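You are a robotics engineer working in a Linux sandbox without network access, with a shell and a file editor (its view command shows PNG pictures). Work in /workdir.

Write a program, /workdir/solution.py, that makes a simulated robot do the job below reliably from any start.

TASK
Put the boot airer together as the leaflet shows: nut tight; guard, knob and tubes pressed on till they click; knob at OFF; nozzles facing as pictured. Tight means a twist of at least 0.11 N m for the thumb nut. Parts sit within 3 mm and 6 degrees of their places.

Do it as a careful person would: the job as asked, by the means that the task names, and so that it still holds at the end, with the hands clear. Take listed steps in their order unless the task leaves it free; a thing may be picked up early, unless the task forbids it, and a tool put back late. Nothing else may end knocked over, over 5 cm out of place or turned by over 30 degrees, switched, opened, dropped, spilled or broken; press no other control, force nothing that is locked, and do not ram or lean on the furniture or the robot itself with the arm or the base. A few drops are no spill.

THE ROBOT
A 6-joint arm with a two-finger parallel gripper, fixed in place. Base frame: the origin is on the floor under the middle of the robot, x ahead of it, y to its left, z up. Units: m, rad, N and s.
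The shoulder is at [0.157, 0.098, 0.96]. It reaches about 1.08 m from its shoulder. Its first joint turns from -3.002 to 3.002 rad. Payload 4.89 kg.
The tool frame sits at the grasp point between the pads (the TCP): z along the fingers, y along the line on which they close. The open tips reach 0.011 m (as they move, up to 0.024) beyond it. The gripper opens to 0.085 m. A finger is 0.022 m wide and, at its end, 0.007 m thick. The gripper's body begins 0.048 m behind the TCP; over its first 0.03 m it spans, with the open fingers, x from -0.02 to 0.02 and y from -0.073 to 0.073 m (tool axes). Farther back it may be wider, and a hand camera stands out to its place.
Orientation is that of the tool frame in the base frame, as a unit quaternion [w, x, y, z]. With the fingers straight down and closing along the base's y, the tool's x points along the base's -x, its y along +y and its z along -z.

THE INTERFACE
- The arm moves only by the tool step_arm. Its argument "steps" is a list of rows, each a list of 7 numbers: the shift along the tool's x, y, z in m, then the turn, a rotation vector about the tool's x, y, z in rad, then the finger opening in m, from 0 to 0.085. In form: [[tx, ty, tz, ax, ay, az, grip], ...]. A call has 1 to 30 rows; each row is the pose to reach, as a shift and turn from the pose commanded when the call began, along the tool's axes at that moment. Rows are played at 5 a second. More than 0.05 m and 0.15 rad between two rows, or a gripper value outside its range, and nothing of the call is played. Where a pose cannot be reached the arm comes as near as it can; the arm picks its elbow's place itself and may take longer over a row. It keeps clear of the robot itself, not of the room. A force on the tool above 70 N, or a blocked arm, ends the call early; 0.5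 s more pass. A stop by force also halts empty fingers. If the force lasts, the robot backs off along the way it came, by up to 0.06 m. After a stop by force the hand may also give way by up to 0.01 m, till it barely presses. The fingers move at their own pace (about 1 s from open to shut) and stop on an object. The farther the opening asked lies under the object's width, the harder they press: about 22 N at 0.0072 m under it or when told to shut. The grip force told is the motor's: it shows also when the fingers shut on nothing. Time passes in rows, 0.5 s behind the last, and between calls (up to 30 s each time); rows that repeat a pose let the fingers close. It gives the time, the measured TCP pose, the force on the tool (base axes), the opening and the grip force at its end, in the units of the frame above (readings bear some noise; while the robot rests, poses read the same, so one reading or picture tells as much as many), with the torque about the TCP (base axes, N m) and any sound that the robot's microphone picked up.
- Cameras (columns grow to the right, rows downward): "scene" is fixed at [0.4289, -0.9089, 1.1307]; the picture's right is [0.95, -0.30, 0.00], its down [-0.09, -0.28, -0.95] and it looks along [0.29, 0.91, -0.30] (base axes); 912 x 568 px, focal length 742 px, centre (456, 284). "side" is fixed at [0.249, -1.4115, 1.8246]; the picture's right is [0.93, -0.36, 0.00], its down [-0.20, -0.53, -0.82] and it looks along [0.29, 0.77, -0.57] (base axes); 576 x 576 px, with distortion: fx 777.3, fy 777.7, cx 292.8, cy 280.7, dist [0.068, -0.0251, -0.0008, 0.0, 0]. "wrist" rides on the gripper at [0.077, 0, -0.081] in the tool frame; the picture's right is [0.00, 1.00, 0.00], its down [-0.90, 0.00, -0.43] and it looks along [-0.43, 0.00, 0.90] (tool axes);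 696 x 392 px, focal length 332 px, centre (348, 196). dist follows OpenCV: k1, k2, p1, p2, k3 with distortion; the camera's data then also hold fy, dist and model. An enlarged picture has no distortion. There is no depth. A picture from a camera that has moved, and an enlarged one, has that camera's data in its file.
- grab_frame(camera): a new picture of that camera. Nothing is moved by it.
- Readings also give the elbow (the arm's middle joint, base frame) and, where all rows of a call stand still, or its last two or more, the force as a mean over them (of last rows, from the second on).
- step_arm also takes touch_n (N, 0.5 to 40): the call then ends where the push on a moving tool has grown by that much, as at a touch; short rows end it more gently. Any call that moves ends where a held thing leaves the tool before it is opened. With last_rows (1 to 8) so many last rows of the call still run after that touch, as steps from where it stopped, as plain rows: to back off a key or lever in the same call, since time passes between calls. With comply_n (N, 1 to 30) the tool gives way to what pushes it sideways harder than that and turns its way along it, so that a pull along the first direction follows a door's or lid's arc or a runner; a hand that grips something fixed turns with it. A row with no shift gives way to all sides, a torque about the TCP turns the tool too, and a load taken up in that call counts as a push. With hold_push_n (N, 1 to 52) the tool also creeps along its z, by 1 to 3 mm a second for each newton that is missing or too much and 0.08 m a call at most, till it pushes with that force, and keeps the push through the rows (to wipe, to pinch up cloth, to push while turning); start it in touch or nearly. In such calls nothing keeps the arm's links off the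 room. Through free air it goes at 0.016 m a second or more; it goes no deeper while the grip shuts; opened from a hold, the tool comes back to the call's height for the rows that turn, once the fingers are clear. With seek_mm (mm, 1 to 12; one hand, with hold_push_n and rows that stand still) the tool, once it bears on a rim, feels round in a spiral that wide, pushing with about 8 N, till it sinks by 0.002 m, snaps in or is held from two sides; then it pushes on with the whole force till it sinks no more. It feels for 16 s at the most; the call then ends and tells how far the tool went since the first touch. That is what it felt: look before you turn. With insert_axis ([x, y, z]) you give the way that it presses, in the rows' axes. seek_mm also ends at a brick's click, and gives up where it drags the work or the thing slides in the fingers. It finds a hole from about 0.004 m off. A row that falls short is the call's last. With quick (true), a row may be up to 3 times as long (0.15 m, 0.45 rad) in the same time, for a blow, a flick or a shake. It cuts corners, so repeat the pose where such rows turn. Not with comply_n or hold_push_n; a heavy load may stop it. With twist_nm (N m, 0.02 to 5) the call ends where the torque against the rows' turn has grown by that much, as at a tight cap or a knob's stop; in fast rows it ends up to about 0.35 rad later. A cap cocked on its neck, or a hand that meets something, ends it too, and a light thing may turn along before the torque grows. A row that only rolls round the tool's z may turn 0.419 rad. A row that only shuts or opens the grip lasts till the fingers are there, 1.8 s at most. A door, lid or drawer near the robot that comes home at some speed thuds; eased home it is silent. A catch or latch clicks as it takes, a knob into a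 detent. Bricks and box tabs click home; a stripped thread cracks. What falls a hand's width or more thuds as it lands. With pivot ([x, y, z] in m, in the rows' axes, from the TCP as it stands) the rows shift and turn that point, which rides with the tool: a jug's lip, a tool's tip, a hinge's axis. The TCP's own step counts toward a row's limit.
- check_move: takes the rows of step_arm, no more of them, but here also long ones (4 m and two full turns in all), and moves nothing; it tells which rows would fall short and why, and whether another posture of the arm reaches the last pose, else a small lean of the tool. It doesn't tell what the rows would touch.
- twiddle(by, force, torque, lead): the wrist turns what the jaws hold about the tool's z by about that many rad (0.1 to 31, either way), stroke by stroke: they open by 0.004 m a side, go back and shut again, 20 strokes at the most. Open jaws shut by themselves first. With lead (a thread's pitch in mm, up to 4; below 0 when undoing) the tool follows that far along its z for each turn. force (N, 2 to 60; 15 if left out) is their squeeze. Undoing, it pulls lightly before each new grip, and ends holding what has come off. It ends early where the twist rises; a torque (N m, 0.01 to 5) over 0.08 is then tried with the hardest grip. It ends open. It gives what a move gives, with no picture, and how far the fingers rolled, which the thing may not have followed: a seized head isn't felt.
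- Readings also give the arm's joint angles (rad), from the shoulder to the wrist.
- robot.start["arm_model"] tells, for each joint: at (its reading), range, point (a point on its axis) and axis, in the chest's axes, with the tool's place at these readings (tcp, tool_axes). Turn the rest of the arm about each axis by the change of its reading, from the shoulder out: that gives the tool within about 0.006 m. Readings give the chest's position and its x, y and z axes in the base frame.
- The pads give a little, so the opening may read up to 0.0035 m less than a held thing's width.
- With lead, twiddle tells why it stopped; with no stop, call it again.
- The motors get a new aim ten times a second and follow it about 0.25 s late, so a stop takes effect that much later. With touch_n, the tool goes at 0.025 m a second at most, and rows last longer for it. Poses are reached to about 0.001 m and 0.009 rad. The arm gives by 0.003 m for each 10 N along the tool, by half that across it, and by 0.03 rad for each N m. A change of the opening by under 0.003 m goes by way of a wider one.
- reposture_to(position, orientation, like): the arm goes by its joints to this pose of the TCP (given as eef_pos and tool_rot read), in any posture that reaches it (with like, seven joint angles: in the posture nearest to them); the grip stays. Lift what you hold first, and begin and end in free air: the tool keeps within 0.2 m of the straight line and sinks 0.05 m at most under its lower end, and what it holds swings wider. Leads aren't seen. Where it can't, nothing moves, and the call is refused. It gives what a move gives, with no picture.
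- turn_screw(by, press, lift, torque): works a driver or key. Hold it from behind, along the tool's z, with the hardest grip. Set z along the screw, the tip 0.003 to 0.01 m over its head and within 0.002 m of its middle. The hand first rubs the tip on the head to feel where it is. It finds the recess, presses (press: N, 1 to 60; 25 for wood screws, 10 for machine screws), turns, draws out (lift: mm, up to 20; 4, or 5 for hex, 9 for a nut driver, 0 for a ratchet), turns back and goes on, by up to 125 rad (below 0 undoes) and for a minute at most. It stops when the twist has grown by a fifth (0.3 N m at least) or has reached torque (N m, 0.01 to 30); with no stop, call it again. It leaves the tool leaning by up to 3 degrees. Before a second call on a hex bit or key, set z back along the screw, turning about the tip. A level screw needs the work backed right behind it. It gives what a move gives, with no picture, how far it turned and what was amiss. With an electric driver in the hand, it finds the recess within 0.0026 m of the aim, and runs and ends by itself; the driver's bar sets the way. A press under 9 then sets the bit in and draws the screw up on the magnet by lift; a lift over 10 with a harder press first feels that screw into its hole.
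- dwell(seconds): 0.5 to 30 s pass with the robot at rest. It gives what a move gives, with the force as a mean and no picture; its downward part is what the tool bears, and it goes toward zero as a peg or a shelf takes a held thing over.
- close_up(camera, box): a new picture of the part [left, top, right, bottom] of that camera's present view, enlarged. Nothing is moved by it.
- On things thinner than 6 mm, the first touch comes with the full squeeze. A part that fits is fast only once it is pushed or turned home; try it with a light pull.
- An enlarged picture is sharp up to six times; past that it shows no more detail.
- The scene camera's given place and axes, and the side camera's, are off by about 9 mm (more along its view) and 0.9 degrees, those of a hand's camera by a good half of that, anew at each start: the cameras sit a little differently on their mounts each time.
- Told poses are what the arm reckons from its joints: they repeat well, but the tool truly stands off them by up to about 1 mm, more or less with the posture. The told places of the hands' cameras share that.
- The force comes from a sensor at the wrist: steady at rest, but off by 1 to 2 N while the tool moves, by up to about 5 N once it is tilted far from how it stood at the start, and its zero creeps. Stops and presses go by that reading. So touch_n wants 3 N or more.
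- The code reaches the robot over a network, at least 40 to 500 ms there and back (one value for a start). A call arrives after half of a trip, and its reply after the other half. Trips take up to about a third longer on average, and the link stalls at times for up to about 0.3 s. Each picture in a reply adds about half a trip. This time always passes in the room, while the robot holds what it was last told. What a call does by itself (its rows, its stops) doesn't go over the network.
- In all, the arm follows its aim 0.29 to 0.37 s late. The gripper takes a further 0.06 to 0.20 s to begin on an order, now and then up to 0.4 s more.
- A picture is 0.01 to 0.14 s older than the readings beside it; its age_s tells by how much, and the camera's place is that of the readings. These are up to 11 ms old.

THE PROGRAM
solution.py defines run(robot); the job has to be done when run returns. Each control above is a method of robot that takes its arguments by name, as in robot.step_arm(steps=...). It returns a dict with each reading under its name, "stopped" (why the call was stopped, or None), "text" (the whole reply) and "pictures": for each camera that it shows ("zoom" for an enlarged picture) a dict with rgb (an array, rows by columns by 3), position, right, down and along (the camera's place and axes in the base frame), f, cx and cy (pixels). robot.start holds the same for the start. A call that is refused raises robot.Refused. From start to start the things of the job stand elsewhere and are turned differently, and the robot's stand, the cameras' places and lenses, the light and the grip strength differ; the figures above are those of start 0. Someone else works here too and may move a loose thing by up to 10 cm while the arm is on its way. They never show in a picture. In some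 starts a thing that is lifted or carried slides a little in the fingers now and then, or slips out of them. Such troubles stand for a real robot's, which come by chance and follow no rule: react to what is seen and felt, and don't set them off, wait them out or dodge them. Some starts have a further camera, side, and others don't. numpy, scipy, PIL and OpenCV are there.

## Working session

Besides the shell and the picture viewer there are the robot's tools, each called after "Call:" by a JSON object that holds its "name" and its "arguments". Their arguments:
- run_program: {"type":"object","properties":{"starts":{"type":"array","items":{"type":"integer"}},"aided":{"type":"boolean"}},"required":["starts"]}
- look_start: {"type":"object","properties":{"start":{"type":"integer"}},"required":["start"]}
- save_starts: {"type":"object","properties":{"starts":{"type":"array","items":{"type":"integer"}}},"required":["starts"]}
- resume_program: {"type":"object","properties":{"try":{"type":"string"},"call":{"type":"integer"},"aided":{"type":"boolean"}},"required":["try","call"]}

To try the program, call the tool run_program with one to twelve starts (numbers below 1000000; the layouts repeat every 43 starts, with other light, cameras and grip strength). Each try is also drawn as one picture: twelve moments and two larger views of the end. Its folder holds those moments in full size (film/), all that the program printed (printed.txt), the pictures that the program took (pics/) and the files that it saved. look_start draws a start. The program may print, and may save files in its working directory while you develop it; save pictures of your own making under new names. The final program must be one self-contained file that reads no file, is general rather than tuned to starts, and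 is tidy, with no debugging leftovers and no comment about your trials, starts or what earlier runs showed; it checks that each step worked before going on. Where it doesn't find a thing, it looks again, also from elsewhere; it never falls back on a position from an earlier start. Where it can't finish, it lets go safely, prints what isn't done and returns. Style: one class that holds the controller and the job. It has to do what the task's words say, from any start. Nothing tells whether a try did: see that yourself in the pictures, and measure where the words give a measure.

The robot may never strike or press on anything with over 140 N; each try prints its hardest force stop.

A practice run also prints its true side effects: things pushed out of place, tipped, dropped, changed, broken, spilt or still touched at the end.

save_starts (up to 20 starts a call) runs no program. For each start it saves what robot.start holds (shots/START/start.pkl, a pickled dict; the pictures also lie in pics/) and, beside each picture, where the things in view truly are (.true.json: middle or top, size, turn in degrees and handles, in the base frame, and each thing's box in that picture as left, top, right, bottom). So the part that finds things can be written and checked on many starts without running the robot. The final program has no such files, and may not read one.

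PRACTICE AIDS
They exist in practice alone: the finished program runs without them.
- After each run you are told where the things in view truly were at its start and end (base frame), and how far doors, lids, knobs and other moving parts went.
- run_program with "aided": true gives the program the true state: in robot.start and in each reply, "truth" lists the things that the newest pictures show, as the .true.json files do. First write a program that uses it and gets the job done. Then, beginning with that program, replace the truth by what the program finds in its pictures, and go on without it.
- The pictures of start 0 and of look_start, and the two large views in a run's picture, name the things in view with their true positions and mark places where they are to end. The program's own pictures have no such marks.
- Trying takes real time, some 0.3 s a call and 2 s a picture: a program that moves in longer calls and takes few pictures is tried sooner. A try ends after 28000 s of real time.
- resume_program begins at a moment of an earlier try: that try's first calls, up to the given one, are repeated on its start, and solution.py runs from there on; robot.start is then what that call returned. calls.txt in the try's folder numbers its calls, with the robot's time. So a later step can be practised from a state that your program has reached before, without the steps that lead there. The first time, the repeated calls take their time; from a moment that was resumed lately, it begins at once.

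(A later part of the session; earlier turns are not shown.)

```bash
cd /workdir; cat dev/build.sh; wc -l dev/p*.py
```

```text
#!/bin/bash
cd /workdir && cat dev/p[0-9]_*.py > solution.py && python3 -m py_compile solution.py && wc -l solution.py
  461 dev/p1_geo.py
  422 dev/p2_see.py
  260 dev/p3_move.py
  547 dev/p4_job.py
   23 dev/phase.py
   18 dev/phase2.py
 1731 total
```

```bash
cd /workdir; cat dev/p1_geo.py
```

```text
"""Assembles the boot airer: finds each part with the hand camera, fits it and checks it."""
from contextlib import suppress
from functools import lru_cache
from itertools import product, takewhile

import cv2
import numpy as np
from scipy.optimize import least_squares
from scipy.spatial import ConvexHull
from scipy.spatial.transform import Rotation

MM = 0.001
DEG = np.pi / 180
X, Y, Z = np.eye(3)


class Record:
    """A plain bundle of named values."""

    def __init__(self, **values):
        vars(self).update(values)


# ---------------------------------------------------------------------- poses

def shift(*xyz):
    pose = np.eye(4)
    pose[:3, 3] = np.ravel(xyz)
    return pose


def turn(rotvec):
    pose = np.eye(4)
    pose[:3, :3] = cv2.Rodrigues(np.asarray(rotvec, float))[0]
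    return pose


def inv(pose):
    return np.linalg.inv(pose)


def apply(pose, points):
    return np.asarray(points) @ pose[:3, :3].T + pose[:3, 3]


def rotvec(pose):
    return Rotation.from_matrix(pose[:3, :3]).as_rotvec()


def about(point, vector):
    return shift(point) @ turn(vector) @ shift(-np.asarray(point))


def norm(vector):
    return np.linalg.norm(vector, axis=-1)


def unit(vector):
    return vector / (norm(vector)[..., None] + 1e-12)


def angle(a, b):
    return np.arctan2(norm(np.cross(a, b)), np.dot(a, b))


def swing(a, b):
    """The shortest turn that takes direction a to direction b."""
    return unit(np.cross(a, b)) * angle(a, b)


def line(start, end, step=0.045, turn_step=0.13):
    """Evenly spaced poses from just after start up to end."""
    way, spin = end[:3, 3] - start[:3, 3], rotvec(inv(start) @ end)
    count = int(max(norm(way) / step, norm(spin) / turn_step)) + 1
    return [shift(way * t) @ start @ turn(spin * t) for t in np.arange(1, count + 1) / count]


def wrap(value, period=2 * np.pi):
    return (value + period / 2) % period - period / 2


def ramp(value, zero, one):
    return np.clip((value - zero) / (one - zero), 0, 1)


DOWN = turn(Y * np.pi)


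# --------------------------------------------- convex solids (arguments in mm)

def circle(radius, z, count=48, at=(0, 0)):
    a = np.arange(count) * 2 * np.pi / count
    return np.c_[at[0] + radius * np.cos(a), at[1] + radius * np.sin(a), np.full(count, z)] * MM


def bounded(points, planes):
    return Record(points=points, planes=planes, bounds=np.array([points.min(0), points.max(0)]))


def solid(points):
    """A convex body: its corners and its largest faces."""
    hull = ConvexHull(points)
    a, b, c = points[hull.simplices].transpose(1, 0, 2)
    planes, face = np.unique(hull.equations.round(6), axis=0, return_inverse=True)
    area = np.bincount(face.ravel(), norm(np.cross(b - a, c - a)))
    return bounded(points[hull.vertices], planes[np.argsort(-area)[:50]])


def drum(*profile, at=(0, 0)):
    return solid(np.vstack([circle(radius, z, at=at) for radius, z in profile]))


def box(xs, ys, zs, pose=np.eye(4)):
    return solid(apply(pose, np.array(list(product(xs, ys, zs))) * MM))


def slab(outline, half, rounding):
    """An (x, z) outline drawn out along y and swollen by its edge radius."""
    ball = np.vstack([circle(rounding * np.cos(a), rounding * np.sin(a), 16)
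                      for a in np.linspace(-90, 90, 7) * DEG])[:, [0, 2, 1]]
    core = np.array([(x, y, z) for x, z in outline for y in (-half, half)]) * MM
    return solid((core[:, None] + ball).reshape(-1, 3))


def moved(pose, bodies):
    return [bounded(apply(pose, body.points), body.planes @ inv(pose)) for body in bodies]


def skin(bodies, step, margin):
    """Small balls (x, y, z, radius) spread over the bodies' faces."""
    points = []
    for body in bodies:
        for corners in body.points[ConvexHull(body.points).simplices]:
            n = int(norm(corners - np.roll(corners, 1, 0)).max() / (step * MM)) + 1
            points += [np.array([(i, j, n - i - j) for i in range(n + 1)
                                 for j in range(n + 1 - i)]) @ corners / n]
    points = np.vstack([body.points for body in bodies] + points)
    points = points[np.unique((points / (step * MM)).round(), axis=0, return_index=True)[1]]
    return np.c_[points, np.full(len(points), margin * MM)]


def gap(balls, bodies, enough=0.03):
    """The least distance from the balls to the bodies, counted up to enough."""
    low, high = balls[:, :3] - balls[:, 3:], balls[:, :3] + balls[:, 3:]
    bounds = np.array([body.bounds for body in bodies])
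    apart = np.maximum(bounds[:, 0] - high.max(0), low.min(0) - bounds[:, 1]).max(1)
    for i in np.flatnonzero(apart < enough):
        near = balls[np.maximum(bounds[i, 0] - high, low - bounds[i, 1]).max(1) < enough]
        if len(near):
            planes = bodies[i].planes
            distance = (near[:, :3] @ planes[:, :3].T + planes[:, 3]).max(1) - near[:, 3]
            enough = min(enough, distance.min())
    return enough


def crossing(bodies, eye, points, grow=0.0):
    """Where the sight line to each point enters each body (1 at the point, inf for a miss)."""
    planes = np.vstack([body.planes for body in bodies]).astype(np.float32)
    first = np.cumsum([0] + [len(body.planes) for body in bodies[:-1]])
    slope = (points - eye).astype(np.float32) @ planes[:, :3].T + 1e-12
    t = (grow - planes[:, :3] @ eye - planes[:, 3]).astype(np.float32) / slope
    enter = np.maximum.reduceat(np.where(slope < 0, t, 0), first, axis=1)
    leave = np.minimum.reduceat(np.where(slope > 0, t, np.inf), first, axis=1)
    return np.where(enter < leave, enter, np.inf)


# ------- marks: rows of (point, direction toward the brighter side, face normal)

def rim(radius, z, bright, count=32):
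    """A circular edge on a top face; bright is +1 if it is lighter outside, else -1."""
    return np.c_[circle(radius, z, count), bright * unit(circle(1, 0, count)), np.tile(Z, (count, 1))]


def stripe(centre, along, across, length, width, bright, count=3):
    """The outline of a printed bar on the face whose normal is along x across."""
    sides = [(along * length * u + across * s * width / 2, across * s)
             for u in np.linspace(-0.36, 0.36, count) for s in (-1, 1)]
    ends = [(along * s * length / 2, along * s) for s in (-1, 1)]
    return np.array([np.r_[(centre + spot) * MM, out * bright, np.cross(along, across)]
                     for spot, out in sides + ends])


# ---------------------------------------------------------------------- parts

RED, BLUE, ORANGE, BRASS, GREY, BLACK, WHITE = range(7)
HUES = {RED: ((-25, -15, 11, 16), 0.3), BLUE: ((185, 200, 240, 255), 0.22),
        ORANGE: ((10, 15, 26.5, 29), 0.35), BRASS: ((35, 38, 60, 75), 0.42)}
SHADES = {GREY: (-1, 0, 0.7, 0.85), BLACK: (-1, 0, 0.36, 0.48), WHITE: (0.55, 0.7, 9, 10)}


def kind(name, colours, bodies, marks, period=0, reversible=False, lying=()):
    """A sort of part.

    period: the turn (degrees) after which it looks the same, 0 if it is round.
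    lying: the tilts (degrees) at which it can rest, other than upright.
    """
    points = np.vstack([body.points for body in bodies])
    height = points[:, 2].max()
    rests = [turn(tilt * DEG) @ shift(0, 0, -height / 2) for tilt in (0 * X, *lying)]
    rests = [shift(0, 0, -apply(rest, points)[:, 2].min()) @ rest for rest in rests]
    marks = np.vstack(marks)
    if reversible:
        marks = np.vstack([marks, marks * np.tile([1, -1, -1], 3) + np.eye(9)[2] * height])
    cloud = np.random.default_rng(0).uniform(points.min(0) - 0.01, points.max(0) + 0.01, (6000, 3))
    depth = np.min([(cloud @ body.planes[:, :3].T + body.planes[:, 3]).max(1) for body in bodies], 0)
    inside, outside = (cloud[np.abs(depth - middle) < 0.003][:100] for middle in (-0.003, 0.007))
    return Record(name=name, colours=colours, bodies=bodies, marks=marks, points=points,
                  inside=inside, outside=outside, skin=skin(bodies, 6, 0),
                  height=height, flat=height < 0.02, middle=Z * height / 2,
                  size=norm(points - Z * height / 2).max(), period=period * DEG, reversible=reversible, rests=rests)


def nudged(kind, pose, way, spin):
    """A part's pose, shifted (mm) and turned about its middle (degrees)."""
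    return shift(way * MM) @ about(apply(pose, kind.middle), spin * DEG) @ pose


def on_edge(part):
    return part.kind.flat and part.pose[2, 2] < 0.57


def tube(name, length):
    return kind(name, [GREY], [drum((15.4, 0), (16, 0.6), (16, length - 0.6), (15.4, length))],
                [rim(13.1, length, 1, 48)], reversible=True, lying=[90 * X])


TOPPLED = [90 * X, 180 * X]
STUB = [drum((11, 0), (12.4, 1.5), (12.4, 18)), drum((17.3, 18), (17.3, 26), (15.5, 28))]
FAN = kind("fan wheel", [BLUE],
           [drum((10, 0), (10, 18))]
           + [box((9, 23.7), (-0.7, 0.7), (-5.2, 5.2),
                  turn(Z * k * 45 * DEG) @ shift(0, 0, 6 * MM) @ turn(X * 30 * DEG))
              for k in range(8)],
           [rim(9.7, 18, -1), rim(5.5, 18, 1)], period=45,
           lying=[apply(turn(Z * 22.5 * DEG), tilt * X) for tilt in (90, 150, 180)])
NUT = kind("thumb nut", [BRASS], [drum((12, 0), (12, 11))],
           [rim(11.8, 11, -1), rim(5.3, 11, 1)], reversible=True, lying=[90 * X])
GUARD = kind("fan guard", [GREY], [drum((30, 0), (30, 50))],
             [rim(26.9, 50, 1, 48)], lying=TOPPLED)
FILTER = kind("air filter", [WHITE, BLACK], [drum((25, 0), (26, 1), (26, 15), (25, 16))],
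              [rim(23.2, 16.2, -1, 48)], lying=TOPPLED)
KNOB = kind("timer knob", [BLACK], [drum((17, 0), (17, 16), (15, 18))],
            [rim(15, 18, -1), stripe((8.6, 0, 18.4), X, Y, 13.2, 3.3, -1, 9)], period=360, lying=TOPPLED)
SEAL = kind("seal ring", [RED], [drum((18.5, 0), (19.5, 1), (19.5, 5), (18.5, 6))],
            [rim(18.5, 6, -1), rim(14, 6, 1)], reversible=True,
            lying=[tilt * X for tilt in (90, 60, -60, 30, -30)])
SHORT, LONG = tube("short tube", 80), tube("long tube", 125)
COLLAR = kind("drip collar", [BLUE], [drum((27, 0), (29.3, 2), (29.4, 13)), drum((20, 0), (20, 16))],
              [rim(26.8, 13, 1), rim(20, 16, -1), rim(17.3, 16, 1)], lying=TOPPLED)
BOOT = kind("boot nozzle", [ORANGE],
            STUB + [slab([(12.6, 31), (12.6, 47), (11.5, 51), (8.5, 54), (4.5, 55), (-42.6, 55),
                          (-42.6, 47.5), (-40.5, 44.5), (-15.5, 31)], 12, 3)],
            [stripe((x, 0, 58.2), Y, -X, 18, 2.6, 1) for x in (-16, -23, -30, -37)],
            period=360, lying=[94 * X, -94 * X, 180 * X, -52 * Y, 93 * Y])
MITTEN = kind("mitten nozzle", [ORANGE],
              STUB + [slab([(s * x, z) for s in (-1, 1) for x, z in
                            [(14, 31), (21.8, 48), (22.2, 52), (20.1, 63), (18, 69.5), (13.5, 73.5),
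                             (9, 75)]], 6, 3)],
              [stripe((x, s * 9.2, 55), Z, s * X, 26, 2.4, 1) for x in (-12, -4, 4, 12) for s in (-1, 1)],
              period=180, lying=[99 * X, 75 * Y])
LEAFLET = kind("leaflet", [WHITE], [box((0, 3), (-210, 210), (0, 297), turn(Y * 30 * DEG))],
               [np.zeros((0, 9))], period=360)
STOCK = [(GUARD, 1), (LONG, 2), (SHORT, 2), (BOOT, 2), (MITTEN, 2), (COLLAR, 2), (FILTER, 1),
         (FAN, 1), (SEAL, 4), (KNOB, 1), (NUT, 1)]

# The heater base: x toward its back, y to its left, z up from the work board (mm).
DECK = 54
MOTOR, SPINDLE = (-40, 40), (-46, -52)
MITTEN_SPIGOTS, BOOT_SPIGOTS = [(-20, 128), (-20, -128)], [(50, 62), (50, -62)]
SPIGOTS = MITTEN_SPIGOTS + BOOT_SPIGOTS
HOLES = np.array([(*at, 78) for at in SPIGOTS]) * MM
HEATER = ([box((-90, 90), (-160, 160), (0, DECK)), drum((27, DECK), (27, 60), at=MOTOR),
           drum((4, 60), (4, 86), at=MOTOR), drum((3, DECK), (3, 66), at=SPINDLE)]
          + [drum((12.5, DECK), (12.5, 78), at=at) for at in SPIGOTS])
CASING = kind("heater base", [WHITE], [slab(list(product((-82, 82), (12, DECK - 8))), 152, 8)],
              [np.zeros((0, 9))], period=180)

# The work board that carries the base, with its stands and holders, and the bench under it.
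BENCH = -10
SEAL_STANDS = [drum((16, 0), (16, 8), at=(-212, y)) for y in (-310, -235, 235, 310)]
BOARD = ([box((-260, 110), (-450, 450), (BENCH, 0))] + SEAL_STANDS
         + [drum((19, 0), (19, 16), at=(-88, y)) for y in (-320, -235, 235, 320)]
         + [drum((12.5, 0), (12.5, 16), at=(38, y)) for y in (-310, -235, 235, 310)])
PATCHES = [(-170, y) for y in (0, 60, -60, 120, -120)] + list(product((-160, -20), (-390, 390)))
LEAFLET_STAND = [solid(np.vstack([LEAFLET.points, LEAFLET.points * [1, 1, 0]])),
                 box((0, 160), (-235, 235), (-6, -2))]
LEAFLET_ZONE = [slab([(135, 0), (330, 0), (275, 250), (330, 250)], 330, 5)]
BENCH_TOP = [box((-285, 600), (-590, 620), (-60, BENCH))]
WALL_AND_SHELF = [box((-900, 600), (620, 700), (-700, 900)), box((122, 600), (-600, 620), (592, 1200))]

# The space over the board that is searched for parts.
CELL, CORNER, GRID = 0.004, np.array([-0.31, -0.6, -0.01]), (165, 304, 35)

# Camera stops over the board: (eye, target, roll of the hand in degrees).
CALIBRATION = [(eye, (0, 0, 0.07), yaw) for eye, yaw in
               [((-0.05, 0.24, 0.36), -80), ((-0.06, -0.02, 0.40), -80), ((0.02, 0, 0.36), 0),
                ((-0.06, 0.02, 0.40), 80), ((-0.05, -0.24, 0.36), 80)]]
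SURVEY = ([((-0.08, y, 0.41), (0.09, 0.95 * y, 0), 0) for y in np.linspace(-0.48, 0.48, 5)]
          + [((-0.28, y, 0.40), (-0.13, 0.95 * y, 0), 0) for y in np.linspace(0.48, -0.48, 5)])


# ---------------------------------------------------------- the leaflet's steps

def pinch(width, height, depth, floor=2, roof=np.inf, spins=range(0, 360, 15), lean=30, aside=(0, 0),
          slacks=(14, 7), cost=0, squeeze=8, soft=False):
    """A way to hold a part (mm, degrees).

    The pads meet it at this height and the tips reach depth farther, but never under floor nor, where
    they come from the part's underside, over roof.
    spins: the hand's turns about the part's axis. lean: how far it may lean off that axis, save at need.
    slacks, squeeze: how much wider than the part the fingers come in, and how much narrower they shut.
    soft: the grip squashes the part.
    """
    most = 150 if roof < np.inf else lean + 20 * (0 < lean < 50)
    leans = {value: abs(value) / 12 + 10 * (abs(value) > lean) for value in range(-most, most + 1, 10)}
    return Record(width=width * MM, height=height, depth=depth, floor=floor, spins=spins, aside=aside,
                  leans=leans, slacks=slacks, cost=cost, squeeze=squeeze * MM, soft=soft)


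BY_THE_WALL = pinch(12, 4, 2.5, 1.5, spins=range(0, 360, 30), lean=0, aside=(0, 13.2), slacks=[7.5])
BY_THE_FLANGE = pinch(34.5, 16, 6, -20, lean=150, cost=16)
PINCHES = {
    FAN: [pinch(19.5, 16, 3.5, 12.5, lean=0), pinch(47, 6, 9, 1.5, 14, spins=range(0, 360, 45), cost=6)],
    NUT: [pinch(23.5, 6, 9, 2, 9, lean=20)],
    GUARD: [pinch(59.5, 38, 10, 2, 40, lean=130)],
    KNOB: [pinch(33.5, 9, 9, 3, 16, spins=np.arange(11.25, 360, 22.5), lean=40)],
    FILTER: [pinch(52, 8, 9, 8.7, lean=20), pinch(52, 8, 9, 2, 14, cost=8)],
    SEAL: [BY_THE_WALL,
           *(pinch(39, 3, depth, -20, lean=90, cost=3 - depth, squeeze=13, soft=True) for depth in (3, 1.7, 0.5))],
    SHORT: [pinch(32, 64 - 16 * n, 8, lean=130, cost=1.6 * n) for n in range(3)],
    LONG: [pinch(32, 109 - 16 * n, 8, lean=130, cost=1.6 * n) for n in range(4)],
    COLLAR: [pinch(58, 8, 9, 2.5, 14)],
    MITTEN: [pinch(18, 60, 10, spins=[0, 180], lean=50),
             pinch(50.5, 51, 7, spins=[90, 270], lean=130, cost=4), BY_THE_FLANGE],
    BOOT: [*(pinch(30, 47, 8, spins=[90 - 90 * s], lean=50, aside=(-5 * s, 0)) for s in (1, -1)),
           *(pinch(61, 47, 7, spins=[90 * s], lean=130, aside=(0, 15 * s), cost=4) for s in (1, -1)),
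           BY_THE_FLANGE]}


def step(kind, spots, seat, mouth, release=None, yaws=None, clicks=False):
    """Parts of a kind go on at the spots.

    Heights of a part's underside (mm): where it sits, where it first meets its mate, and where the
    hand lets it go. yaws: the ways that it may face (degrees), if that matters.
    """
    return Record(kind=kind, spots=spots, seat=seat * MM, mouth=mouth * MM, hover=(max(mouth, 78) + 14) * MM,
                  release=(release or seat) * MM, yaws=yaws, clicks=clicks)


PITCH, TIGHT = 1.25 * MM, 0.16
AWKWARD, FAR = 16, 0.88
HANGING = [(Z * 18.5, apply(turn(Z * a * DEG), X * 28)) for a in range(0, 360, 45)]
SPIRAL = [apply(turn(Z * 2.4 * n), -X * np.sqrt(n) * 0.65 * MM) for n in range(10)]
STEPS = [step(FAN, [MOTOR], 60, 86),
         step(NUT, [MOTOR], 78, 86, release=84),
         step(GUARD, [MOTOR], DECK, 86, clicks=True),
         step(KNOB, [SPINDLE], DECK, 66, yaws=[0], clicks=True),
         step(FILTER, [MOTOR], 97, 104),
         step(SEAL, SPIGOTS, DECK, 78, release=77.5),
         step(SHORT, MITTEN_SPIGOTS, 60, 78, clicks=True),
         step(LONG, BOOT_SPIGOTS, 60, 78, clicks=True),
         step(COLLAR, BOOT_SPIGOTS, 60, 185, release=124),
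         step(MITTEN, MITTEN_SPIGOTS, 122, 140, yaws=[90, 270]),
         step(BOOT, BOOT_SPIGOTS, 167, 185, yaws=[0])]
STEP_OF = {step.kind: step for step in STEPS}


# --------------------------------------------------------------- hand and arm

CAMERA = shift(0.077, 0, -0.0807) @ turn(Y * -25.5 * DEG) @ turn(Z * 90 * DEG)
OPEN, HOVER = 0.085, 0.045
HOME = np.array([0.5, 0.1, 1.12])


def tip(opening):
    """How far the finger tips reach beyond the TCP."""
    return np.sqrt(0.0567 ** 2 - (opening / 2 - 0.0054) ** 2) - 0.0319


@lru_cache(maxsize=None)
def hand(opening_mm):
    """The hand's solids in the tool frame; the first four are the fingers."""
    y, z = opening_mm / 2, tip(opening_mm * MM) / MM

    def pair(half, outline):
        return [solid(np.array([(x, s * a, b) for x in (-half, half) for a, b in outline]) * MM)
                for s in (-1, 1)]

    return (pair(11, [(y, z), (y + 7, z), (y, z - 38), (y + 7, z - 38)])
            + pair(8, [(y + 7, z - 5), (y + 14, z - 10), (y + 14, z - 40), (y, z - 40)])
            + pair(14, [(y, z - 38), (y + 14, z - 36), (y + 31, z - 43), (y + 33, z - 52),
                        (68, -76), (63, -98), (10, -98), (y, z - 52)])
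            + pair(20, [(y, z - 42), (y + 12, z - 42), (y + 12, z - 54), (20, -80), (6, -70)])
            + [box((-16, 16), (-30, 30), (-48, -105)), drum((39, -98), (39, -160)),
               box((-57, -30), (-20, 20), (-84, -126)), box((30, 80), (-8, 8), (-102, -128)),
               box((-14, 14), (-13, 13), (-35, -2), CAMERA)])


@lru_cache(maxsize=None)
def hand_skin(opening_mm):
    solids = hand(opening_mm)
    return np.vstack([skin(solids[:4], 3.5, 1), skin(solids[4:9], 8, 3), skin(solids[9:], 12, 8)])


SHOULDER = np.array([0.06, 0, 0.96])
UPPER_ARM, FOREARM, SIDESTEP, WRIST_LINK, HAND_LENGTH = 0.425, 0.392, 0.134, 0.1, 0.242
# The elbow's stretch and fold (cosines), the hand's cant and roll.
LIMITS, MARGINS = np.array([0.978, 0.93, 78 * DEG, 3.03]), np.array([0.009, 0.01, 7 * DEG, 0.12])
# A compact posture, and how far each joint goes toward it on a detour.
TUCKED = np.array([0, 0.1, 1.7, 0, 0, 0])
DETOURS = [(0, 0, 0, 0, 0, 0), (0, 0, 0, 0, 0.4, 0), (0, 0.5, 0.5, 0, 0.2, 0), (0, 1, 1, 0.5, 0.4, 0)]


def posture(pose, spare=0.0):
    """Swing, upper arm and forearm slopes, and the hand's pitch, cant and roll; None if out of reach.

    spare: how much of the usual margin to the joints' limits has to remain, from 0 to 1.
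    """
    wrist = apply(pose, -Z * HAND_LENGTH) - SHOULDER
    if norm(wrist[:2]) < 0.27:
        return None
    heading = np.arctan2(wrist[1], wrist[0]) - np.arcsin(SIDESTEP / norm(wrist[:2]))
    back = turn(-Z * heading)
    m = back @ pose @ DOWN
    pitch, cant, roll = np.arctan2(m[0, 2], m[2, 2]), -np.arcsin(m[1, 2]), np.arctan2(m[1, 0], m[1, 1])
    out, _, up = apply(back, wrist) - apply(turn(Y * pitch), X * WRIST_LINK)
    cosine = (out ** 2 + up ** 2 - UPPER_ARM ** 2 - FOREARM ** 2) / (2 * UPPER_ARM * FOREARM)
    if np.any([cosine, -cosine, abs(cant), abs(roll)] > LIMITS - spare * MARGINS):
        return None
    bend = np.arccos(cosine)
    upper = np.arctan2(out, up) - np.arctan2(FOREARM * np.sin(bend), UPPER_ARM + FOREARM * cosine)
    if not -1.05 < upper + bend - pitch < 4.6:
        return None
    return np.array([heading, upper, upper + bend, pitch, cant, roll])


def stance(angles):
    """The tool's pose at a posture, and balls that cover the forearm and wrist."""
    heading, upper, fore, pitch, cant, roll = angles
    root = shift(SHOULDER) @ turn(Z * heading)
    elbow = apply(turn(Y * upper), Z * UPPER_ARM)
    first = elbow + apply(turn(Y * fore), Z * FOREARM)
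    second = first + Y * SIDESTEP
    wrist = shift(second) @ turn(Y * pitch) @ shift(X * WRIST_LINK) @ turn(X * cant) @ turn(Z * roll) @ DOWN
    chain = [(elbow, first, 14, 0.05), (first - Y * 0.02, second - Y * 0.04, 5, 0.05),
             (1.2 * second - 0.2 * wrist[:3, 3], wrist[:3, 3], 5, 0.05),
             (wrist[:3, 3], apply(wrist, Z * 0.07), 4, 0.05)]
    balls = np.vstack([np.c_[apply(root, np.linspace(a, b, n)), np.full(n, r)] for a, b, n, r in chain])
    return root @ wrist @ shift(Z * HAND_LENGTH), balls


def sweep(start, end):
    """The tool's poses from just after one posture up to another, in rows that the arm accepts."""
    fine = [stance(angles)[0] for angles in np.linspace(start, end, 41)]
    pace = max(max(norm(b[:3, 3] - a[:3, 3]) / 0.045, norm(rotvec(inv(a) @ b)) / 0.13)
               for a, b in zip(fine, fine[1:]))
    return [stance(angles)[0] for angles in np.linspace(start, end, int(40 * pace) + 2)[1:]]


class Setback(Exception):
    """A step did not work out; it may be tried again."""
```

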